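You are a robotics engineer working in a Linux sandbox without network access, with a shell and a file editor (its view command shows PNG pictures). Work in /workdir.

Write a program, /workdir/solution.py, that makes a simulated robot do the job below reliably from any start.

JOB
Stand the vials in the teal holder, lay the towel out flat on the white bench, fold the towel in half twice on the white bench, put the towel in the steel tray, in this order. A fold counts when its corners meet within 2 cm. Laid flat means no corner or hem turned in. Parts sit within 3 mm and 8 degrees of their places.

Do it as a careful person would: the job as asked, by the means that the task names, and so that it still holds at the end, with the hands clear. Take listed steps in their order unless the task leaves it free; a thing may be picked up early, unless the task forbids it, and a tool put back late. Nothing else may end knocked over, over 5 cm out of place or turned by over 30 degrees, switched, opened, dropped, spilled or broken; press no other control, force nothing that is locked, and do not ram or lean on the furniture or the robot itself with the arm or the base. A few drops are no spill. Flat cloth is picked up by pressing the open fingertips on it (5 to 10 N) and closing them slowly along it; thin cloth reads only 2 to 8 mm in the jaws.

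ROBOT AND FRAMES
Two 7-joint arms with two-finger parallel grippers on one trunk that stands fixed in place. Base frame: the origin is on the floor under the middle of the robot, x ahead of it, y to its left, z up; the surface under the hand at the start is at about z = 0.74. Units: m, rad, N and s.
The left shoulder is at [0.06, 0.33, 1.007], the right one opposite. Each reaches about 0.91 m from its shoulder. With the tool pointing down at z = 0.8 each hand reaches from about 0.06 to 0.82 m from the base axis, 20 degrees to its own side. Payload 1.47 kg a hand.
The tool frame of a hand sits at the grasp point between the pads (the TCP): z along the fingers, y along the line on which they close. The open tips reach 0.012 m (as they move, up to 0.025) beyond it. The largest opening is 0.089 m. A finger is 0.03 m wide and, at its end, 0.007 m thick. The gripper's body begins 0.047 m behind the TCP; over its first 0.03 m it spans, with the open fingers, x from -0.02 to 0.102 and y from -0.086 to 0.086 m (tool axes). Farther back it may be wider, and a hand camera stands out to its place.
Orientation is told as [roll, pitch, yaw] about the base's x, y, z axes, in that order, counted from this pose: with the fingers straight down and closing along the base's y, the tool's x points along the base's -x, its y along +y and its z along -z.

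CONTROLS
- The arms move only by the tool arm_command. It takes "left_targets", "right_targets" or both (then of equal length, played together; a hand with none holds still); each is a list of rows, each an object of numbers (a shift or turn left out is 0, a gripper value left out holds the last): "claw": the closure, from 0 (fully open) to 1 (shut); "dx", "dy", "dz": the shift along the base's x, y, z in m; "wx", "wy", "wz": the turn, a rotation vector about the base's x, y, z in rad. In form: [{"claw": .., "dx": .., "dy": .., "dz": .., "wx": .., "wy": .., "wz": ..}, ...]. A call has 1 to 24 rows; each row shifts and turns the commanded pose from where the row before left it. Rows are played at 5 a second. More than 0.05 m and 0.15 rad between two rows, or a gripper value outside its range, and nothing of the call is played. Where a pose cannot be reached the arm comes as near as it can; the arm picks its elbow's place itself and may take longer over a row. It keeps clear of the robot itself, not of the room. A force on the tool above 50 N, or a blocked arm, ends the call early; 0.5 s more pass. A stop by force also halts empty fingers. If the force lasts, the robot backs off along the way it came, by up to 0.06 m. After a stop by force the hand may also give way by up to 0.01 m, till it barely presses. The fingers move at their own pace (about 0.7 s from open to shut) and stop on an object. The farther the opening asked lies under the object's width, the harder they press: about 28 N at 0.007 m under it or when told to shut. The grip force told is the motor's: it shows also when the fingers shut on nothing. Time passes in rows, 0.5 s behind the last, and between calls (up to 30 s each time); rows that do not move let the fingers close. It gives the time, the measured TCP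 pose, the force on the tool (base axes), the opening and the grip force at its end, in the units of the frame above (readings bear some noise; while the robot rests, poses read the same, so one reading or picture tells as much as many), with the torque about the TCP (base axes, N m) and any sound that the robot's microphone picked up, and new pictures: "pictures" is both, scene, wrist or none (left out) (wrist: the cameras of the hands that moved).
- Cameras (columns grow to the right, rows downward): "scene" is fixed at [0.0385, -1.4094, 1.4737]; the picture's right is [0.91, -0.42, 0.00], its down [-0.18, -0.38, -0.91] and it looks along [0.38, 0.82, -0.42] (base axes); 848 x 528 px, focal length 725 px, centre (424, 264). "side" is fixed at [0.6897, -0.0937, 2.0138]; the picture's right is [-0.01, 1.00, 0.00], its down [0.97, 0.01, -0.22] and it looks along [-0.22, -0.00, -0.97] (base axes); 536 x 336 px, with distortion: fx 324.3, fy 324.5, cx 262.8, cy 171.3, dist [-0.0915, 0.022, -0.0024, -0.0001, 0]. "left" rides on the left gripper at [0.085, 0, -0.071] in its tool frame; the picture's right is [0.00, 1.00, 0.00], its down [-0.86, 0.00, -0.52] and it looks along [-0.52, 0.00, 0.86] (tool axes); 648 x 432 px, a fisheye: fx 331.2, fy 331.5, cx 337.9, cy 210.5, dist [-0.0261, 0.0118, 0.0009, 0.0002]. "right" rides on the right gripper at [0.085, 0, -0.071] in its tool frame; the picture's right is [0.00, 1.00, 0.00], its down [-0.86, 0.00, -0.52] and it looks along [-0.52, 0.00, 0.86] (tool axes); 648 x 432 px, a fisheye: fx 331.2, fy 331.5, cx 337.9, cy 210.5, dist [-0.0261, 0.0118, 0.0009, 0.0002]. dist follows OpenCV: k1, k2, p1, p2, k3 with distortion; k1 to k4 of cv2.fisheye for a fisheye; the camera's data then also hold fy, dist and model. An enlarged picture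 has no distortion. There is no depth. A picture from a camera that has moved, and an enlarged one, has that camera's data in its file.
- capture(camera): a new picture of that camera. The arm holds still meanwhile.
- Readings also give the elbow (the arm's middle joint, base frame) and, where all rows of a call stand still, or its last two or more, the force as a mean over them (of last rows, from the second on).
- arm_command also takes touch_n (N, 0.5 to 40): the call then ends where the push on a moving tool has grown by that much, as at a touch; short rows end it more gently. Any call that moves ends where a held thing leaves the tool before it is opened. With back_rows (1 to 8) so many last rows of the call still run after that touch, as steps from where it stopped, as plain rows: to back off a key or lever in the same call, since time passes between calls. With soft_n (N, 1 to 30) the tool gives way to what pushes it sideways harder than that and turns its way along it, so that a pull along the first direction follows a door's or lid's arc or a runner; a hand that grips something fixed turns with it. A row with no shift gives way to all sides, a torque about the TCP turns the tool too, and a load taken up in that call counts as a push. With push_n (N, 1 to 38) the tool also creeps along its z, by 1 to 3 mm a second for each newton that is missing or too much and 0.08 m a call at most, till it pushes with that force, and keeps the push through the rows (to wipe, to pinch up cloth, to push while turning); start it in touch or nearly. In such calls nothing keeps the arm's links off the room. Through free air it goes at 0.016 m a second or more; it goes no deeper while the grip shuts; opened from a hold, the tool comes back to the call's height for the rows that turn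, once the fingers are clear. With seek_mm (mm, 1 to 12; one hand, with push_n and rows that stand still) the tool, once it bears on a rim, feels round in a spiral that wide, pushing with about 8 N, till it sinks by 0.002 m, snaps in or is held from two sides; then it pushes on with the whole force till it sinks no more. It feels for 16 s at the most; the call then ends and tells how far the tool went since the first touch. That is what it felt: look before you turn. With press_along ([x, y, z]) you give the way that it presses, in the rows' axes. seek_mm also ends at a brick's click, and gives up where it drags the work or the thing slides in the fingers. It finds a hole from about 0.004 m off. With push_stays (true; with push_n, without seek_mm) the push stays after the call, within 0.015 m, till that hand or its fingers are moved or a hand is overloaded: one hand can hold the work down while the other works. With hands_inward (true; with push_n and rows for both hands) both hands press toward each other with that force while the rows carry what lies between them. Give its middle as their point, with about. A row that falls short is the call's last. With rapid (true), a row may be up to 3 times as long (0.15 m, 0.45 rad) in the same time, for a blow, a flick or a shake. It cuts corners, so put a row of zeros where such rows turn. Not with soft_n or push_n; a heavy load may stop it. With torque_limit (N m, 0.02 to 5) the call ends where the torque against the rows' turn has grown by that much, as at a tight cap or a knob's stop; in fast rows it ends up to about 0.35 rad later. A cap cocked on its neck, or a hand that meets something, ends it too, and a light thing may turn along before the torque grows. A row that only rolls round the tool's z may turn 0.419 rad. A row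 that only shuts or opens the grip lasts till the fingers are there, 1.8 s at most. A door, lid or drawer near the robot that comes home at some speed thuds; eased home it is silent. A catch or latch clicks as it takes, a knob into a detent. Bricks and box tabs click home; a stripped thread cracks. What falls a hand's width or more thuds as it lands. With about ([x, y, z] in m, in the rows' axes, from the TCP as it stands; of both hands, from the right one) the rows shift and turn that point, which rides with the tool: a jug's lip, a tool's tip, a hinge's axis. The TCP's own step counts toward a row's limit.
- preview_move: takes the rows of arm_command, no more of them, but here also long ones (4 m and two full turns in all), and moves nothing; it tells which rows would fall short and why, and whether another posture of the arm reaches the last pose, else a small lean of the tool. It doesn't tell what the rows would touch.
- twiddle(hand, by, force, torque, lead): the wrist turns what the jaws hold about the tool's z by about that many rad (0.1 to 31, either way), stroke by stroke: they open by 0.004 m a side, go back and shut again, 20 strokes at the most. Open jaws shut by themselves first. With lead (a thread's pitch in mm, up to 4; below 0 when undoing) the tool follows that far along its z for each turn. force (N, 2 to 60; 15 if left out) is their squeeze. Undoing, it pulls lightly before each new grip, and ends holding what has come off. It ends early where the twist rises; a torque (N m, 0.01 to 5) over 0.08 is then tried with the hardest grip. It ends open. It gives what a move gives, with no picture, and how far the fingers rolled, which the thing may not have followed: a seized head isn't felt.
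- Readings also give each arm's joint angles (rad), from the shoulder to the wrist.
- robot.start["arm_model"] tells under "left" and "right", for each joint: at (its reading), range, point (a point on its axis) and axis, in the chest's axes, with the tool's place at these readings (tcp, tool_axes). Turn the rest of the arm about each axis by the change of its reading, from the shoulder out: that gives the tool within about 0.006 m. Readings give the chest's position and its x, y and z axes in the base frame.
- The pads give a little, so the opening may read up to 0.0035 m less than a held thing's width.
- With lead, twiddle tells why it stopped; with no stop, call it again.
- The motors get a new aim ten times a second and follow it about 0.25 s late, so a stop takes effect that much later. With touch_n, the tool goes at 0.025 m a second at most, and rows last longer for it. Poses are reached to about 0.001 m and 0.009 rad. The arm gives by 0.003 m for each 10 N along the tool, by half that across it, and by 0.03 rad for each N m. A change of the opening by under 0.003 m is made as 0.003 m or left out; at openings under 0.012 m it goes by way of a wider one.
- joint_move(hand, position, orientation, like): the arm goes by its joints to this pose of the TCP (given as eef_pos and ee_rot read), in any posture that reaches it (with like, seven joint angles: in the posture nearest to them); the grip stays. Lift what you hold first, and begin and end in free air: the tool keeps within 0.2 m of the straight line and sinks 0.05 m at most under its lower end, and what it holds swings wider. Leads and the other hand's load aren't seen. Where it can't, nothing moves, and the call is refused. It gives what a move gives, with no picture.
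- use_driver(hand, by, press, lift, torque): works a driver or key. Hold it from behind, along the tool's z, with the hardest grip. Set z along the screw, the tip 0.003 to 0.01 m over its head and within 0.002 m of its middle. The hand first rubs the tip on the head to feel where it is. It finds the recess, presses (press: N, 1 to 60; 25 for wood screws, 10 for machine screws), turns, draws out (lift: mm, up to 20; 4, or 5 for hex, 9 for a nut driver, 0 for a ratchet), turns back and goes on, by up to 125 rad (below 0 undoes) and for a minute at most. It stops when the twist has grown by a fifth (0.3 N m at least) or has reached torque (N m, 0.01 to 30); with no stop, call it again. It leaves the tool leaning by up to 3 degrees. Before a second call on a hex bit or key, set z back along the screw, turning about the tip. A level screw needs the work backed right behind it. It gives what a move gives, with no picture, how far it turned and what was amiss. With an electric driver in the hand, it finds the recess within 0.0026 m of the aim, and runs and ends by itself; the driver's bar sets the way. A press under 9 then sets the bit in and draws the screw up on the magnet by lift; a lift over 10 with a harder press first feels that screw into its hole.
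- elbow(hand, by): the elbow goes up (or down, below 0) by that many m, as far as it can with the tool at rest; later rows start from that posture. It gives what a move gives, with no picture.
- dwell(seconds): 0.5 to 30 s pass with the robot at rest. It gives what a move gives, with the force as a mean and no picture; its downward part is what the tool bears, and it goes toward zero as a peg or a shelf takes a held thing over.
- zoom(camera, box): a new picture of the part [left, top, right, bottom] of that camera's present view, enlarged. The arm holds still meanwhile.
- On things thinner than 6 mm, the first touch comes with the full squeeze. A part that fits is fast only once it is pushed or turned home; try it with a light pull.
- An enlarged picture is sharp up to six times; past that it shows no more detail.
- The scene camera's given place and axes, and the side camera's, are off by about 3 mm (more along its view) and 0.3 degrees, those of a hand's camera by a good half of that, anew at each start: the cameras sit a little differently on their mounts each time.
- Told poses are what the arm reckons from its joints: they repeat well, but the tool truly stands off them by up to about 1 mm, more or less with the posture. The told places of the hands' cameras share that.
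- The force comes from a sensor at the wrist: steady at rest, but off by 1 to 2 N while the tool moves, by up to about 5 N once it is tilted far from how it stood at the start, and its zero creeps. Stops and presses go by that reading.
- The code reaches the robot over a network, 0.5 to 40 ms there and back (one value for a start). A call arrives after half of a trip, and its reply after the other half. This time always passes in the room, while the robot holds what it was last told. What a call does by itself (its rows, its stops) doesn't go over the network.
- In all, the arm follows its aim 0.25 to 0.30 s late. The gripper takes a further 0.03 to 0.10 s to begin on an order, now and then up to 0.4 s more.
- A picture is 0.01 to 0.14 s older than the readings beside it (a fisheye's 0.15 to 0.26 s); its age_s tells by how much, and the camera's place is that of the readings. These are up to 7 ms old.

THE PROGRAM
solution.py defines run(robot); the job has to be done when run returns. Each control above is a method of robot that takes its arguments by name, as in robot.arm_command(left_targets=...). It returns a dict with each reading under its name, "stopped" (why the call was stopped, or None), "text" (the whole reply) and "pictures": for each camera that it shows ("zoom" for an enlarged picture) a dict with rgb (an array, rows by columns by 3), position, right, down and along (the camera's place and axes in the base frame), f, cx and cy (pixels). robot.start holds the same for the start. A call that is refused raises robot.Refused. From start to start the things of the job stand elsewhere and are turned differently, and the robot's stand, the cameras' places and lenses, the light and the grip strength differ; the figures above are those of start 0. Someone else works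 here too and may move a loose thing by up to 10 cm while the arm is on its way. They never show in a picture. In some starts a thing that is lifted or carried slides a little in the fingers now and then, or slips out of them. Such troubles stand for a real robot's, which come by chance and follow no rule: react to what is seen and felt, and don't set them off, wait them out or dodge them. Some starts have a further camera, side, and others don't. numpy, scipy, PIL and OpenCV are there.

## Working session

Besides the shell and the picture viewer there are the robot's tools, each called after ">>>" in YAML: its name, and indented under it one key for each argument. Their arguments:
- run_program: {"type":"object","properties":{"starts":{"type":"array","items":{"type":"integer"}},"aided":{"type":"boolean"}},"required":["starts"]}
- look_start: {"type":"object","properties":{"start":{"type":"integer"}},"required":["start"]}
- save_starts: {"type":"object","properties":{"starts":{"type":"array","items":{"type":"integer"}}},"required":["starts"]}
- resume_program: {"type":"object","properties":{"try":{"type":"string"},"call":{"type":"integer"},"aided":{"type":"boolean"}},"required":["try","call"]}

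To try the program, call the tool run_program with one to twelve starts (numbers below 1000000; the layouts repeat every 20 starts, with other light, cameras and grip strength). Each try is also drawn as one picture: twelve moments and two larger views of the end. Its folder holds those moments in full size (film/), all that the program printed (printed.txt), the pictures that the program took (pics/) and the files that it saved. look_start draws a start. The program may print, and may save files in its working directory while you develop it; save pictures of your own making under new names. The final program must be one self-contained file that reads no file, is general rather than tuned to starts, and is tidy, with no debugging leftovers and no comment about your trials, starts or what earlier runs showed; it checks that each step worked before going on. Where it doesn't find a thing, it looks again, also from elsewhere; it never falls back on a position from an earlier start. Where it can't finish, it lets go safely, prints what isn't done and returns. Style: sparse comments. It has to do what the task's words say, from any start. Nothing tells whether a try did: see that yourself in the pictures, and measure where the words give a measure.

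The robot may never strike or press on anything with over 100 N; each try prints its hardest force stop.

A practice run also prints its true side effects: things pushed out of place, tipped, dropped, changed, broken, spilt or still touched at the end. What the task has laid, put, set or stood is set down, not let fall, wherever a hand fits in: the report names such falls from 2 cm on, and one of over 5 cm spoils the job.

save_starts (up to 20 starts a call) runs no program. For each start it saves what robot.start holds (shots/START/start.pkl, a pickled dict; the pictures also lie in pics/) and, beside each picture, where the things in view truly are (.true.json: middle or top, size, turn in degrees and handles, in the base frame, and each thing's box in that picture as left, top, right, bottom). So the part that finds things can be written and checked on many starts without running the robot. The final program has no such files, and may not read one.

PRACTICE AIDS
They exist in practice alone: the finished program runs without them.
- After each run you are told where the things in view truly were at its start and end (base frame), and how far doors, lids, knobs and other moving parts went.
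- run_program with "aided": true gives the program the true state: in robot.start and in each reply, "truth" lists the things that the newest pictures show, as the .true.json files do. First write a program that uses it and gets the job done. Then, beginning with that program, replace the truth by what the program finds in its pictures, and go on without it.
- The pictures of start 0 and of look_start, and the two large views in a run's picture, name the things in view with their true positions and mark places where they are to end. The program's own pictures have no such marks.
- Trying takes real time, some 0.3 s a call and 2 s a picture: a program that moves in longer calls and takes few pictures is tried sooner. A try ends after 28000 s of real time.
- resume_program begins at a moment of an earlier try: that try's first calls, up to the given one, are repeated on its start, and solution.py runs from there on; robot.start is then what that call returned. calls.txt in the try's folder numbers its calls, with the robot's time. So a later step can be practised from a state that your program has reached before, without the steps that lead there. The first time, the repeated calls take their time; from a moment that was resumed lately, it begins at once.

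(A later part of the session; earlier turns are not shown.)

```bash
cd /workdir && wc -l src/*.py && cat src/f_towel.py
```

```text
  286 src/a_core.py
   92 src/b_view.py
  214 src/c_find.py
  170 src/e_job.py
  502 src/f_towel.py
 1264 total


# width: the jaws' opening; bite: from the edge that they close across to the inner finger; tilt: lowers the outer
# finger to the bench; inset: from the outline to the middle of the fingers; least: the thinnest good hold
Pinch = namedtuple("Pinch", "width bite tilt inset press least")
TIP = Pinch(0.04, 0.0, 0.0, 0.016, 6.5, 0.0009)
TUFT = Pinch(0.038, 0.0, 0.0, 0.05, 6.5, 0.0009)
HEM = Pinch(0.036, 0.032, 0.02, 0.016, 8.0, 0.0009)
RIDGE = Pinch(0.04, 0.0, 0.0, 0.013, 8.0, 0.0009)
CREASE = Pinch(0.034, 0.021, 0.14, 0.016, 7.0, 0.003)
SCOOP_TILT = 0.8
SCOOP_BITE = 0.023
CREASE_TILT = 0.7
Grip = namedtuple("Grip", "point out outer pinch")
Grip.__doc__ = "The jaws close along out, near a point of the outline that faces outer."


def between_fingers(grip):
    pinch = grip.pinch
    return grip.point - pinch.inset * grip.outer + (pinch.width / 2 - pinch.bite if pinch.bite else 0) * grip.out


def deeper(grip):
    return grip._replace(point=grip.point - 0.005 * (grip.outer + bool(grip.pinch.bite) * grip.out))


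def line_grips(ends, out, pinch):
    """Grips for the two ends of a line, given by hand."""
    axis = unit(ends["left"] - ends["right"])
    out = across(axis) * np.sign(across(axis) @ out)
    return {hand: Grip(ends[hand], out, SIDE[hand] * axis, pinch) for hand in HANDS}


def corner_grip(corner, pinch):
    return Grip(corner.p, across(corner.out), corner.out, pinch)


def by_hand(pair, key=lambda p: p[1]):
    return dict(zip(HANDS, sorted(pair, key=key, reverse=True)))


class Hold:
    """Poses for two hands that hold the towel between them and turn it till they stand on an axis."""

    def __init__(self, arms, axis):
        left, right = (arms.tips(hand)[:2] for hand in HANDS)
        self.middle, self.apart, self.heading = (left + right) / 2, norm(left - right), heading(left - right)
        self.turn = wrap(heading(axis) - self.heading)
        self.yaws = {hand: arms.aim[hand].yaw for hand in HANDS}

    def poses(self, xy, z, share=1.0, lean=UPRIGHT):
        poses = {}
        for hand in HANDS:
            point = at(xy + SIDE[hand] * self.apart / 2 * along(self.heading + share * self.turn), z)
            yaw = within_wrist(hand, point, self.yaws[hand] + share * self.turn)
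            poses[hand] = tips_at(point, yaw, lean_to_reach(hand, point, lean))
        return poses

    def trailing(self, tail, way, z, lean):
        """Lays half a towel's length down along a way so that it ends at tail; every layer is dragged all the while."""
        knots = ((-0.035, HANGING + 0.012), (-0.028, HANGING), (0.015, HANGING - 0.012), (0.07, HANGING - 0.042),
                 (0.13, 0.06), (HANGING - 0.012, 0.016), (HANGING, 0.009))
        return [self.poses(tail + shift * way, z + height, lean=-lean * way * (1 - height / knots[0][1]))
                for shift, height in knots]


class Fingers:
    """Pinches cloth up and lets it go."""

    def __init__(self, arms):
        self.arms = arms

    def holding(self):
        return [hand for hand in HANDS if TIP.least < self.arms.width(hand) < 0.0125]

    def choose_yaws(self, grips, axis):
        """Yaws that keep the cameras out of the other hand's way and the wrists in range, also once on the axis."""
        points = np.array([grip.point for grip in grips.values()])
        turn = wrap(heading(axis) - heading(points[0] - points[1])) if len(points) == 2 else 0.0

        def cost(yaws):
            total, bodies = 0.0, []
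            for (hand, grip), yaw in zip(grips.items(), yaws):
                later = points.mean(0) + turned(grip.point - points.mean(0), turn)
                total += abs(yaw - self.arms.aim[hand].yaw) + 20 * (abs(wrist_turn(hand, grip.point, yaw) - np.pi) > 2.8)
                total += 10 * (abs(wrist_turn(hand, later, yaw + turn) - np.pi) > 2.6)
                bodies.append(between_fingers(grip) - np.linspace(0, 0.06, 4)[:, None] * along(yaw))
            if len(bodies) == 2:
                total += 1000 * max(0.0, 0.115 - np.linalg.norm(bodies[0][:, None] - bodies[1], axis=2).min())
            return total

        options = [[yaw_for(hand, grip.point, s * grip.outer) for s in (1, -1)] for hand, grip in grips.items()]
        return dict(zip(grips, min(itertools.product(*options), key=cost)))

    @staticmethod
    def over(hand, grip, yaw, height):
        point = between_fingers(grip)
        outward = grip.outer * np.sign(grip.outer @ along(azimuth(hand, point)))
        for angle in np.arange(0.0, 0.4, 0.02):
            lean = angle * outward - grip.pinch.tilt * grip.out
            if stretch(hand, tips_at(at(point, BENCH_Z), yaw, lean)) < STRETCH_LIMIT:
                break
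        return tips_over(point, height, yaw, lean, grip.pinch.width)

    def refined(self, hand, grip):
        view = self.arms.look(hand)
        if grip.pinch in (TIP, TUFT):
            point = find_tip(view, grip.point, grip.outer)
        elif grip.pinch.bite:
            point = find_corner(view, grip.point, grip.out, grip.outer)
        else:
            point = find_middle(view, grip.point, grip.outer)
        print('take', hand, grip.point, point, round(self.arms.aim[hand].yaw, 2), self.arms.aim[hand].lean)
        return None if point is None else grip._replace(point=point)

    def close(self, grips):
        """Presses the open fingertips on the cloth and closes them slowly along it."""
        arms = self.arms
        for _ in range(4):
            excess = {hand: arms.force(hand)[2] - grip.pinch.press for hand, grip in grips.items()}
            if max(map(abs, excess.values())) < 1.5:
                break
            arms.go({hand: arms.shifted(hand, excess[hand] * 0.0005 * UP) for hand in grips})
        for share in (0.62, 0.32, 0.0, 0.0):
            if arms.go({hand: arms.shifted(hand, width=share * grip.pinch.width) for hand, grip in grips.items()}) and not share:
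                break

    def floor(self, hand):
        """Where the hand would be with its fingertips on the bench."""
        return at(self.arms.aim[hand].p, BENCH_Z + (self.arms.position(hand) - self.arms.tips(hand))[2])

    def lift(self, hands, height):
        self.arms.sync(hands)
        self.arms.go({hand: self.arms.aim[hand]._replace(p=self.floor(hand) + height * UP) for hand in hands}, step=0.01)

    def take(self, grips, axis=LEFTWARD):
        """Pinches the towel after a close look and lifts it a little; a hand with a poor hold tries again."""
        arms, hands = self.arms, list(grips)
        yaws = self.choose_yaws(grips, axis)

        def descend(*heights):
            return arms.go({hand: [self.over(hand, grip, yaws[hand], h) for h in heights] for hand, grip in grips.items()})

        arms.roll(yaws)
        if not descend(0.14, 0.085, 0.085):
            return False
        grips = {hand: self.refined(hand, grip) for hand, grip in grips.items()}
        arms.sync(hands)
        if not all(grips.values()) or not descend(0.05, 0.02, 0.009, 0.004, -0.0007):
            return False
        for last in (False, False, True):
            self.close(grips)
            self.lift(hands, 0.035)
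            peek(self, 'lifted'); print('widths', [arms.width(h) for h in hands])
            grips = {hand: deeper(grip) for hand, grip in grips.items() if arms.width(hand) < grip.pinch.least}
            if self.holding() == hands and (last or not grips):
                return True
            self.lift(hands, 0.008)
            if last or not grips or not descend(0.008, 0.008, 0.004, -0.0007):
                break
        self.let_go(hands, 0.03)
        return False

    def draw_taut(self, hold, xy, z, apart):
        hold.apart = max(hold.apart, apart)
        self.arms.go(hold.poses(xy, z), step=0.003, touch_n=2.5)
        hold.apart = norm(self.arms.tips("left") - self.arms.tips("right")) - 0.001
        print('apart', hold.apart, self.arms.force('left'), self.arms.force('right'), self.arms.width('left'), self.arms.width('right'))
        peek(self, 'hang')
        return len(self.holding()) == 2

    def carry(self, steps, step):
        """Plays poses for both hands; tells whether both still hold the towel at the last of them."""
        for _ in range(3):
            if self.arms.go({hand: [poses[hand] for poses in steps] for hand in HANDS}, step) or len(self.holding()) < 2:
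                break
            offsets = [norm(poses["left"].p - self.arms.position("left")) for poses in steps]
            steps = steps[min(np.argmin(offsets) + 1, len(steps) - 1):]
        return len(self.holding()) == 2 and all(norm(steps[-1][hand].p - self.arms.position(hand)) < 0.015 for hand in HANDS)

    def scoop(self, corner, way):
        """The right hand raises the crease's end; a left finger slides under both layers from there to the open corner."""
        arms, left = self.arms, across(way)
        held, yaw = arms.tips("right")[:2], arms.aim["right"].yaw
        span = (corner - held) @ left

        def raised(forward, height, tilt, swing=0.0):
            return tips_at(at(held + forward * way, BENCH_Z + height), yaw + swing, tilt * turned(left, swing))

        def under(aside, depth, height=0.001, width=0.08):
            point = at(corner + (aside - span) * left + depth * way, BENCH_Z + height)
            return lower_tip_at(point, yaw_for("left", corner, -left), SCOOP_TILT * way, width)

        low, end, depth = raised(0.005, 0.03, CREASE_TILT), span - 0.018, SCOOP_BITE - 0.005
        ready = under(end, -0.03, 0.12)
        arms.go({"left": arms.aim["left"]._replace(p=ready.p + at(0.1 * way + 0.05 * left, 0.1))})
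        arms.roll({"left": ready.yaw})
        for _ in range(3):
            if "right" not in self.holding() or not arms.go({"left": ready}):
                break
            arms.go({"right": [low, raised(0.014, 0.056, 1.05, 0.25)]}, step=0.01)
            arms.go({"left": [under(0.065, -0.06, 0.06), under(0.021, -0.05, 0.03), under(0.021, -0.01, 0.006)]})
            if (arms.go({"left": [under(0.021, 0.01), under(0.021, depth + 0.013), under(0.055, depth + 0.01)]}, step=0.006)
                    and arms.go({"left": under(0.095, depth + 0.005), "right": low}, step=0.005)
                    and arms.go({"left": under(end, depth)}, step=0.005, touch_n=3.0)):
                peek(self, 'scooped')
                arms.go({"left": [under(end, depth, width=width) for width in (*np.linspace(0.07, 0.012, 7), 0.0)]})
                print('widths', [arms.width(h) for h in HANDS])
                if len(self.holding()) == 2 and arms.width("left") > 0.8 * min(arms.width("right"), 0.0024):
                    return True
            arms.go({"left": [arms.shifted("left", width=0.02), arms.shifted("left", at(-0.04 * way, 0.01))]}, step=0.01)
        return False

    def turn_over(self, far, way):
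        """Carries the end that both hands hold over to the far one; the right hand rolls over with it."""
        arms, left = self.arms, across(way)
        start, yaws = {hand: arms.tips(hand) for hand in HANDS}, {hand: arms.aim[hand].yaw for hand in HANDS}
        apart = (start["left"] - start["right"])[:2] @ left

        def poses(share):
            ends = {"left": far - (SCOOP_BITE + 0.005) * way - 0.014 * left, "right": far - 0.016 * way - (0.014 + apart) * left}
            points = {hand: start[hand] + np.sin(np.pi * share / 2) ** 2 * (at(ends[hand], BENCH_Z + 0.013) - start[hand])
                      + 0.105 * np.sin(np.pi * share) * UP for hand in HANDS}
            leans = {"left": np.interp(share, (0.0, 0.6), (SCOOP_TILT, -0.2)) * way, "right": CREASE_TILT * left}
            rolls = {"left": 0.0, "right": -np.pi * min(1.0, 1.1 * share)}
            return {hand: tips_at(p, yaws[hand] + rolls[hand], lean_to_reach(hand, p, leans[hand])) for hand, p in points.items()}

        if not self.carry([poses(share) for share in (0.125, 0.25, 0.375, 0.5, 0.5)], 0.02):
            return
        seen = find_corner(arms.look("left"), far, way, left)
        print('far', far, seen); note(self)
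        far = far if seen is None else seen
        if self.carry([poses(share) for share in (0.625, 0.75, 0.875, 1.0)], 0.02):
            peek(self, 'turned')
            arms.go({hand: [arms.shifted(hand, width=width)] + [arms.shifted(hand, at(-k * back * left, z)) for k, z in ((0, 0), (1, 0.01), (1.5, 0.1))]
                     for hand, width, back in (("left", 0.04, 0.0), ("right", 0.014, 0.02))}, step=0.02)

    def let_go(self, hands, width):
        arms = self.arms
        peek(self, 'release')
        arms.go({hand: [arms.shifted(hand, width=width)] + [arms.shifted(hand, z * UP) for z in (0.0, 0.008, 0.02, 0.11)]
                 for hand in hands})


class Towel:
    """Spreads the towel, folds it twice and lays it in the tray; begins anew if a step spoils it."""

    def __init__(self, arms, bench):
        self.arms, self.bench, self.fingers = arms, bench, Fingers(arms)
        self.clutter = find_clutter(bench.views)
        self.cloth = find_towel(bench.views)
        self.shunned = []
        self.held_hem = -AHEAD
        self.strip = None
        self.steps_done = 0

    def run(self):
        self.look()
        for attempt in range(4):
            if attempt:
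                self.steps_done = 0
                self.shake_out()
            for step in (self.spread, self.fold_once, self.fold_again, self.stow):
                print('==', step.__name__)
                if not step():
                    break
                self.steps_done += 1
            else:
                return
            if ONCE: break
        raise Failed("the towel did not come to lie as it should")

    @staticmethod
    def viewpoint(hand, xy):
        offset = xy - shoulder(hand)[:2]
        p = at(shoulder(hand)[:2] + min(norm(offset), 0.56) * unit(offset), LOOK_Z)
        return Pose(p, yaw_for(hand, p, SIDE[hand] * LEFTWARD), UPRIGHT, 0.016)

    def look(self, near=None, z=CLOTH_Z):
        if near is None:
            near = self.cloth.box.centre if self.cloth else np.array([0.5, 0.0])
        for shift in (0.0, 0.0, 0.25, -0.25):
            middle = np.array([max(near[0], 0.36), np.clip(near[1] + shift, -0.3, 0.3)])
            self.arms.park({hand: self.viewpoint(hand, middle + 0.15 * SIDE[hand] * LEFTWARD) for hand in HANDS})
            views = [self.arms.look(hand) for hand in HANDS]
            self.bench.note_holder(views)
            self.cloth = c = find_towel(views, z)
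            if c: print('cloth share %.3f whole %d ragged %.3f' % (c.share, c.whole, c.ragged), 'sides', c.sides.round(3), 'missing', c.missing.round(3), 'quad', c.quad.round(3).tolist())
            note(self)
            if self.cloth and self.cloth.whole:
                return
            if self.cloth:
                near = self.cloth.box.centre
        if not self.cloth:
            raise Failed("the towel is nowhere to be seen")

    def clearance(self):
        """For each point of the plan, half the side of the largest free square round it."""
        blocked = self.clutter.copy()
        for box in filter(None, (self.bench.tray, self.bench.holder, self.bench.rack)):
            blocked |= box.gap(PLAN) < 0
        return cv2.distanceTransform(np.uint8(~blocked), cv2.DIST_C, 3) * CELL

    def free_spot(self):
        score = 4 * np.minimum(self.clearance() - TOWEL / 2, 0.045) - np.linalg.norm(PLAN - [0.5, 0.0], axis=2)
        return PLAN.reshape(-1, 2)[score.argmax()]

    def gap(self, xy):
        """How far a point is from the rims of the tray, the holder and the rack."""
        return min(abs(box.gap(xy)) for box in filter(None, (self.bench.tray, self.bench.holder, self.bench.rack)))

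    def free_corners(self):
        """The outline's corners that fingers can get down to."""
        return [c for c in self.cloth.corners() if self.gap(c.p - 0.02 * c.out) > 0.03]

    def spread(self):
        vain = 0
        for _ in range(CYCLES):
            share, corners = self.cloth.share, self.choose_corners()
            if corners and vain < 2:
                self.hang_and_lay(corners)
                vain = vain + 1 if self.cloth.share < min(share + 0.1, 0.8) else 0
            else:
                self.shake_out()
                vain = 0
            if self.lies_flat(0.945, 0.0105) or share > 0.9 and self.lies_flat(0.93, 0.014):
                return True
        return False

    def lies_flat(self, share, missing):
        return self.cloth.misfit(TOWEL, TOWEL) < 0.025 and self.cloth.missing.max() < missing and self.cloth.share > share

    def is_hem(self, a, b):
        v = Box(a.p, unit(b.p - a.p), None).local(self.cloth.outline)[:, 1]
        return 0.7 < norm(a.p - b.p) / TOWEL < 1.05 and min(v.max(), -v.min()) < 0.025

    def choose_corners(self):
        """Two points of the outline that are likely to be corners of the towel, best the ends of one hem."""
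        def merit(pair):
            a, b = pair.values()
            blunt = sum(max(0.0, c.angle - 1.7) for c in (a, b))
            shunned = sum(nearest(self.shunned, c.p, 0.05) is not None for c in (a, b))
            far = sum(max(0.0, norm(c.p - shoulder(hand)[:2]) - 0.71) for hand, c in pair.items())
            slant, abreast = unit(a.p - b.p)
            return (self.is_hem(a, b) * (1.6 + 0.6 * slant) + 6 * min(norm(a.p - b.p), 0.34) + abreast
                    - 2 * blunt - 0.3 * shunned - 15 * far)

        print('corners', [(c.p.round(3).tolist(), round(c.angle, 2)) for c in self.cloth.corners()])
        pairs = [by_hand(pair, lambda c: c.p[1]) for pair in itertools.combinations(self.free_corners(), 2)
                 if norm(pair[0].p - pair[1].p) > 0.2]
        return max(pairs, key=merit, default=None)

    def hang_and_lay(self, corners):
        """Hangs the towel between the hands, draws it taut and trails it out on the bench."""
        arms, fingers, spot = self.arms, self.fingers, self.free_spot()
        ends, hem = {hand: c.p for hand, c in corners.items()}, self.is_hem(*corners.values())
        print('spot', spot, 'pair', ends, hem); print('NOTE', 'hem' if hem else 'diag')
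        inward = self.cloth.outline.mean(0) - ends["left"]
        grips = {hand: grip if hem and 1.2 < corners[hand].angle < 2.05 else corner_grip(corners[hand], TIP)
                 for hand, grip in line_grips(ends, -inward, HEM).items()}
        self.shunned = list(ends.values())
        if not fingers.take(grips):
            return self.look()
        hold = Hold(arms, LEFTWARD)
        way = AHEAD * np.sign(inward @ across(ends["left"] - ends["right"])) if hem else AHEAD
        top, start = BENCH_Z + TOWEL + 0.005, spot - (TOWEL / 2 + 0.03) * way
        up = [hold.poses(hold.middle, BENCH_Z + 0.06, 0.0), hold.poses((hold.middle + spot) / 2, BENCH_Z + 0.24, 0.5),
              hold.poses(spot - 0.05 * AHEAD, top)]
        if fingers.carry(up, 0.035) and fingers.draw_taut(hold, spot - 0.05 * AHEAD, top, TOWEL - 0.022 if hem else 0.43):
            end = spot + (TOWEL / 2 - 0.02) * way if hold.apart < TOWEL else self.room_for(spot + 0.13 * way, hold.apart)
            knots = ((0.0, top - BENCH_Z), (0.4, 0.2), (0.8, 0.05), (0.93, 0.018), (1.0, 0.006))
            if fingers.carry([hold.poses(start + t * (end - start), BENCH_Z + height) for t, height in knots], 0.03):
                self.shunned = [arms.tips(hand)[:2] for hand in HANDS]
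                self.held_hem = way
                fingers.let_go(HANDS, 0.045)
        self.put_down()
        self.look(spot)

    def room_for(self, middle, apart):
        """Shifts a place for both hands sideways till each has room."""
        room = self.clearance()
        shifts = np.linspace(-0.1, 0.1, 21)[:, None] * LEFTWARD
        gaps = np.minimum(*(on_plan(room, middle + shifts + s * apart / 2 * LEFTWARD) for s in (1, -1)))
        return middle + shifts[np.argmax(np.minimum(gaps, 0.08) - 0.1 * abs(shifts[:, 1]))]

    def shake_out(self):
        """Lifts the towel by a tuft of its top layer, so that it falls open and shows other corners."""
        def cost(choice):
            hand, corner = choice
            return abs(corner.angle - np.pi / 2) + 3 * abs(norm(corner.p - shoulder(hand)[:2]) - 0.58)

        print('NOTE shake')
        choices = [(min(HANDS, key=lambda hand: norm(c.p - shoulder(hand)[:2])), c) for c in self.free_corners()]
        if not choices:
            raise Failed("the towel offers no hold")
        hand, corner = min(choices, key=cost)
        self.bench.stand_aside(OTHER[hand])
        self.fingers.take({hand: corner_grip(corner, TUFT)})
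        self.put_down()
        self.look()

    def put_down(self):
        """If a hand still holds the towel, trails it across the free spot and lets go."""
        arms, spot = self.arms, self.free_spot()
        if not self.fingers.holding():
            return
        hand = self.fingers.holding()[-1]
        arms.go({OTHER[hand]: arms.shifted(OTHER[hand], width=0.04)})
        self.bench.stand_aside(OTHER[hand])
        way, first = unit([1.0, SIDE[hand]]), arms.tips(hand)
        points = [at(first + 0.3 * (at(spot, 0) - first), BENCH_Z + 0.4)]
        points += [at(spot + shift * way, BENCH_Z + height) for shift, height in ((-0.05, 0.52), (-0.2, 0.48), (0.16, 0.06), (0.21, 0.012))]
        for point in points:
            arms.go({hand: tips_at(point, within_wrist(hand, point, arms.aim[hand].yaw), lean_to_reach(hand, point))}, 0.035)
        self.cloth, self.shunned = None, [arms.tips(hand)[:2]]
        self.fingers.let_go([hand], 0.045)

    def pinch_up(self, size, grips, axis=LEFTWARD):
        """Takes the towel by these grips while it is a rectangle of about that size."""
        for _ in range(4):
            if self.cloth.misfit(*size) > 0.035:
                break
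            if self.fingers.take(grips(), axis):
                return True
            self.look()
        return False

    def strip_place(self):
        """Where the towel, folded once, leaves room for the hands, and a heading that the left wrist can point along."""
        room = np.minimum(*(on_plan(self.clearance(), PLAN + s * TOWEL / 4 * AHEAD) for s in (1, -1))) - TOWEL / 4
        elbow_room = self.bench.tray.gap(PLAN - [TOWEL / 2 - 0.03, TOWEL / 4])
        score = 4 * np.minimum(room, 0.02) + 2 * np.minimum(elbow_room, 0.11) - np.linalg.norm(PLAN - [0.49, 0.01], axis=2)
        middle = PLAN.reshape(-1, 2)[score.argmax()]
        return middle, along(np.clip(azimuth("left", middle + [-TOWEL / 2, TOWEL / 4]) + 0.65, 0.0, 0.5))

    def fold_once(self):
        """Lifts the towel by its middle line, so that the halves hang together, and trails it out lengthwise.
        The hem that was held keeps a curl and would tuck under if it led; turned this way, it trails."""
        def middle(a, b):
            return (a + b) / 2 + 0.45 * max(0.0, TOWEL - norm(a - b)) * self.held_hem

        def grips():
            return line_grips({hand: middle(*self.cloth.edge(SIDE[hand] * LEFTWARD)) for hand in HANDS}, AHEAD, RIDGE)

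        arms, fingers = self.arms, self.fingers
        spot, way = self.strip_place()
        print('strip place', spot, way)
        if not self.pinch_up((TOWEL, TOWEL), grips, way):
            return False
        hold, top, left = Hold(arms, way), BENCH_Z + HANGING + 0.03, across(way)
        up = [hold.poses(hold.middle + t * (spot - hold.middle), top, t) for t in np.linspace(0, 1, 7)]
        if (fingers.carry(up, 0.02) and fingers.draw_taut(hold, spot, top, TOWEL - 2 * RIDGE.inset)
                and fingers.carry(hold.trailing(spot + TOWEL / 4 * left, -left, BENCH_Z, 0.45), 0.015)):
            arms.go({"right": arms.shifted("right", width=0.014)})
            fingers.let_go(["left"], 0.018)
            arms.park({"left": self.viewpoint("left", spot + 0.1 * LEFTWARD)})
            self.strip = find_strip(arms.look("left"), spot, way)
            note(self)
            if self.strip:
                return True
            fingers.let_go(["right"], 0.018)
        self.put_down()
        self.look(spot)
        return False

    def fold_again(self):
        """Turns the near end over to the far one; the right hand's jaws are still round the crease."""
        (near, far), fingers = self.strip, self.fingers
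        way = unit(far - near)
        self.arms.go({"right": self.arms.shifted("right", width=0.0)})
        if fingers.scoop(near, way):
            fingers.turn_over(far, way)
        self.put_down()
        self.look(far - TOWEL / 4 * (way + across(way)))
        peek(self, 'lying')
        return self.cloth.misfit(TOWEL / 2, TOWEL / 2) < FOLD_SLACK

    def stow(self):
        """Carries the towel by the ends of its last crease and trails it into the tray."""
        arms, bench, fingers = self.arms, self.bench, self.fingers
        size, top = (TOWEL / 2, TOWEL / 2), TRAY_RIM_Z + HANGING + 0.035
        if not self.pinch_up(size, lambda: line_grips(by_hand(self.cloth.edge(-AHEAD)), -AHEAD, CREASE)):
            return False
        hold = Hold(arms, LEFTWARD)
        steps = [hold.poses(hold.middle + 0.02 * AHEAD, BENCH_Z + 0.09, 0.0), hold.poses(hold.middle + 0.08 * AHEAD, top, 0.0)]
        for _ in range(3):
            tray = bench.tray
            ahead = along(wrap(heading(tray.axis), np.pi / 2))
            hold = Hold(arms, across(ahead))
            if not fingers.carry(steps + [hold.poses((hold.middle + tray.centre) / 2, top, 0.5), hold.poses(tray.centre, top)], 0.025):
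                break
            peek(self, 'hang')
            print('tray seen', bench.note_holder([arms.look("right")]), tray.centre, bench.tray.centre)
            steps = []
            if norm(bench.tray.centre - tray.centre) < 0.012:
                if fingers.carry(hold.trailing(tray.centre + (TOWEL / 4 - 0.008) * ahead, -ahead, TRAY_FLOOR_Z, 0.25), 0.015):
                    fingers.let_go(HANDS, 0.018)
                break
        self.put_down()
        self.look(bench.tray.centre, TRAY_FLOOR_Z + 0.004)
        peek(self, 'lying')
        return self.cloth.misfit(*size) < FOLD_SLACK and bench.tray.gap(self.cloth.quad).max() < 0
```

```bash
cd /workdir && cat src/a_core.py
```

```text
"""Stands the vials in the holder, then spreads the towel, folds it twice and lays it in the tray."""
import itertools
from collections import namedtuple

import cv2
import numpy as np
from scipy.spatial.transform import Rotation

HANDS = ("left", "right")
SIDE = {"left": 1.0, "right": -1.0}
OTHER = {"left": "right", "right": "left"}
FINGERS_DOWN = np.diag([-1.0, 1.0, -1.0])
UP = np.array([0.0, 0.0, 1.0])
AHEAD, LEFTWARD = np.eye(2)
UPRIGHT = np.zeros(2)
FULL_OPEN = 0.089
GIVE = 0.0003
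STRETCH_LIMIT = 0.632

BENCH_Z = 0.74
CLOTH_Z = BENCH_Z + 0.002
TRAVEL_Z = BENCH_Z + 0.12
LOOK_Z = BENCH_Z + 0.40
VIAL_LENGTH = 0.06
CAP_RADIUS = 0.007
CAP_TOP_Z = BENCH_Z + 0.064
CAP_GRIP = 0.018
HOLDER_TOP_Z = BENCH_Z + 0.023
HOLDER_HALF = np.array([0.066, 0.018])
HOLE_RADIUS = 0.0066
RACK_HALF = np.array([0.076, 0.018])
HOLDER_TO_TRAY = 0.143
TRAY_HALF = 0.125
TRAY_FLOOR_Z = BENCH_Z + 0.004
TRAY_RIM_Z = BENCH_Z + 0.04
TOWEL = 0.358
HANGING = TOWEL / 2 - 0.015
FOLD_SLACK = 0.011

# lean: the way the fingers point from straight down, as a level vector whose length is the angle
Pose = namedtuple("Pose", "p yaw lean width", defaults=(UPRIGHT, None))


class Failed(Exception):
    pass


class Box(namedtuple("Box", "centre axis half")):
    """A level rectangle."""

    def local(self, xy):
        return (xy - self.centre) @ np.array([self.axis, across(self.axis)]).T

    def point(self, u, v):
        return self.centre + u * self.axis + v * across(self.axis)

    def gap(self, xy):
        return (abs(self.local(xy)) - self.half).max(-1)

    def corners(self):
        return np.array([self.point(u * self.half[0], v * self.half[1]) for u, v in ((1, 1), (-1, 1), (-1, -1), (1, -1))])


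def norm(v):
    return float(np.linalg.norm(v))


def unit(v):
    return np.asarray(v, float) / max(norm(v), 1e-9)


def heading(v):
    return float(np.arctan2(v[1], v[0]))


def along(angle):
    return np.array([np.cos(angle), np.sin(angle)])


def across(v):
    return np.array([-v[1], v[0]])


def turned(v, angle):
    return np.cos(angle) * v + np.sin(angle) * across(v)


def wrap(angle, period=2 * np.pi):
    return (angle + period / 2) % period - period / 2


def at(xy, z):
    return np.array([xy[0], xy[1], z], float)


def leaning(lean):
    return Rotation.from_rotvec([lean[1], -lean[0], 0.0]).as_matrix()


def tool_axes(yaw, lean):
    return leaning(lean) @ Rotation.from_rotvec(yaw * UP).as_matrix() @ FINGERS_DOWN


def tip_reach(width):
    """How far the fingertips stand beyond the TCP; the fingers swing on 55 mm links."""
    return np.sqrt(0.055 ** 2 - (width / 2 - 0.009) ** 2) - 0.03


def tips_at(point, yaw, lean=UPRIGHT, width=0.0):
    return Pose(point - tip_reach(width) * tool_axes(yaw, lean)[:, 2], yaw, lean, width)


def tips_over(xy, height, yaw, lean, width):
    """A pose in which the lowest edge of the fingertips is that high over the bench."""
    drop = abs(tool_axes(yaw, lean)[2, :2]) @ [0.015, width / 2 + 0.004]
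    return tips_at(at(xy, BENCH_Z + height + drop), yaw, lean, width)


def lower_tip_at(point, yaw, lean, width):
    """A pose, leaning across the jaws, in which the lower fingertip's lowest edge is at a point."""
    rising = at(np.cos(norm(lean)) * unit(lean), np.sin(norm(lean)))
    return tips_at(point + (width / 2 + 0.007) * rising, yaw, lean, width)


def shoulder(hand):
    return np.array([0.06, 0.33 * SIDE[hand], 1.007])


def azimuth(hand, p):
    return heading(p[:2] - shoulder(hand)[:2])


def wrist_turn(hand, p, yaw):
    """The last joint's angle from its stop; it is free from about 0.1 to 6.2 rad."""
    return SIDE[hand] * (yaw - azimuth(hand, p))


def within_wrist(hand, p, yaw, margin=0.3):
    return azimuth(hand, p) + SIDE[hand] * np.clip(wrist_turn(hand, p, yaw), margin, 2 * np.pi - margin)


def yaw_for(hand, p, camera_side):
    """The yaw within the wrist's range that puts the hand's camera on that side."""
    return azimuth(hand, p) + SIDE[hand] * (wrist_turn(hand, p, heading(-camera_side)) % (2 * np.pi))


def stretch(hand, pose):
    """The distance from shoulder to wrist that a pose needs."""
    down = tool_axes(pose.yaw, pose.lean)[:, 2]
    flange = pose.p - 0.247 * down - shoulder(hand)
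    axial = flange @ down
    return float(np.hypot(axial, norm(flange - axial * down) - 0.076))


def lean_to_reach(hand, tips, wanted=UPRIGHT):
    """A wanted lean, with as much outward lean added as the fingertips need to get to a point."""
    for angle in np.arange(0.0, 1.15, 0.02):
        lean = wanted + angle * along(azimuth(hand, tips))
        if stretch(hand, tips_at(tips, 0.0, lean)) < STRETCH_LIMIT:
            break
    return lean


class Arms:
    """Moves both hands through absolute poses and keeps the latest readings."""

    def __init__(self, robot):
        self.robot = robot
        self.state = robot.start
        self.aim = {hand: self.measured(hand) for hand in HANDS}

    def position(self, hand):
        return np.array(self.state[hand + "_eef_pos"], float)

    def axes(self, hand):
        return Rotation.from_euler("xyz", self.state[hand + "_ee_rot"]).as_matrix() @ FINGERS_DOWN

    def tips(self, hand):
        return self.position(hand) + tip_reach(self.width(hand)) * self.axes(hand)[:, 2]

    def force(self, hand):
        return np.array(self.state[hand + "_force"], float)

    def width(self, hand):
        return self.state[hand + "_grip_width"]

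    def joints(self, hand):
        return self.state[hand + "_joint angles"]

    def measured(self, hand):
        p, axes = self.position(hand), self.axes(hand)
        lean = unit(axes[:2, 2]) * np.arccos(np.clip(-axes[2, 2], -1, 1))
        yaw = heading(-leaning(lean).T @ axes[:, 0])
        wrist = azimuth(hand, p) + SIDE[hand] * (self.joints(hand)[6] + np.pi)
        return Pose(p - GIVE * self.force(hand)[2] * UP, wrist + wrap(yaw - wrist), lean)

    def rows(self, paths, step):
        """Cuts paths of equally many poses into rows that the hands play together."""
        rows = {hand: [] for hand in paths}
        last = {hand: self.aim[hand] for hand in paths}
        for goals in zip(*paths.values()):
            legs = [(last[hand], goal) for hand, goal in zip(paths, goals)]
            turn = 0.145 if any(norm(b.p - a.p) + norm(a.lean) + norm(b.lean) for a, b in legs) else 0.41
            need = max(max(norm(b.p - a.p) / step, (abs(b.yaw - a.yaw) + norm(b.lean - a.lean)) / turn) for a, b in legs)
            count = max(1, int(np.ceil(need - 1e-6)))
            for hand, (a, b) in zip(paths, legs):
                axes = [tool_axes(a.yaw + t * (b.yaw - a.yaw), a.lean + t * (b.lean - a.lean))
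                        for t in np.linspace(0, 1, count + 1)]
                for old, new in zip(axes, axes[1:]):
                    values = np.r_[(b.p - a.p) / count, Rotation.from_matrix(new @ old.T).as_rotvec()]
                    rows[hand].append(dict(zip(("dx", "dy", "dz", "wx", "wy", "wz"), map(float, values))))
                if b.width is not None:
                    rows[hand][-count]["claw"] = float(np.clip(1 - b.width / FULL_OPEN, 0, 1))
                last[hand] = b
        return rows

    def go(self, paths, step=0.045, **options):
        """Plays a pose or a list of poses for each hand; tells whether they were played to the end."""
        paths = {hand: [path] if isinstance(path, Pose) else path for hand, path in paths.items()}
        rows = self.rows(paths, step)
        for i in range(0, len(next(iter(rows.values()))), 24):
            targets = {hand + "_targets": r[i:i + 24] for hand, r in rows.items()}
            self.state = self.robot.arm_command(**targets, **options)
            cut = bool(self.state["stopped"]) or "out of reach" in self.state["text"]
            if cut:
                break
        for hand, path in paths.items():
            lost = cut or "push_n" in options or norm(path[-1].p - self.position(hand)) > 0.012
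            self.aim[hand] = self.measured(hand) if lost else path[-1]._replace(width=None)
        return not cut

    def shifted(self, hand, by=(0, 0, 0), width=None):
        return self.aim[hand]._replace(p=self.aim[hand].p + by, width=width)

    def swing(self, hand, pose):
        """Goes by the joints, to a plain posture; the shoulder joints drift against each other otherwise."""
        joints = self.joints(hand)
        like = [-SIDE[hand] * azimuth(hand, pose.p), 0.0, 0.0, joints[3], 0.0, joints[5],
                wrist_turn(hand, pose.p, pose.yaw) - np.pi]
        angles = Rotation.from_matrix(tool_axes(pose.yaw, pose.lean) @ FINGERS_DOWN).as_euler("xyz")
        try:
            self.state = self.robot.joint_move(hand=hand, position=pose.p.tolist(), orientation=angles.tolist(),
                                               like=[float(q) for q in like])
        except self.robot.Refused:
            return
        self.aim[hand] = self.measured(hand)

    def rise(self, z, hands=HANDS):
        low = [hand for hand in hands if self.aim[hand].p[2] < z - 0.01]
        if low:
            self.go({hand: self.shifted(hand, (z - self.aim[hand].p[2]) * UP) for hand in low})

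    def roll(self, yaws):
        """Makes the larger part of a long turn on the spot, where the wrist is quickest."""
        paths = {}
        for hand, yaw in yaws.items():
            aim = self.aim[hand]._replace(lean=UPRIGHT)
            yaw = within_wrist(hand, aim.p, yaw, 0.7)
            if abs(yaw - aim.yaw) > 1.2:
                paths[hand] = [aim, aim._replace(yaw=yaw)]
        if paths:
            self.go(paths)

    def park(self, poses):
        """Takes empty hands up to poses high over the bench and well apart."""
        self.rise(TRAVEL_Z, list(poses))
        far = {hand: pose for hand, pose in poses.items() if abs(pose.yaw - self.aim[hand].yaw) > 2.0}
        if far:
            self.go({hand: pose._replace(lean=UPRIGHT, yaw=self.aim[hand].yaw + azimuth(hand, pose.p) - azimuth(hand, self.aim[hand].p))
                     if hand in far else pose for hand, pose in poses.items()})
            self.roll({hand: pose.yaw for hand, pose in far.items()})
        self.go({hand: [pose, pose] for hand, pose in poses.items()})
        for hand, pose in poses.items():
            if abs(self.joints(hand)[2]) > 0.9 or norm(self.aim[hand].p - pose.p) > 0.02:
                self.swing(hand, pose)

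    def sync(self, hands=HANDS):
        """Reckons the next move from where the hands are, not from where they were sent."""
        for hand in hands:
            self.aim[hand] = self.measured(hand)

    def look(self, camera):
        return View(self.robot.capture(camera=camera)["pictures"][camera])

    def zoom(self, camera, box):
        return View(self.robot.zoom(camera=camera, box=[int(v) for v in box])["pictures"]["zoom"])
```

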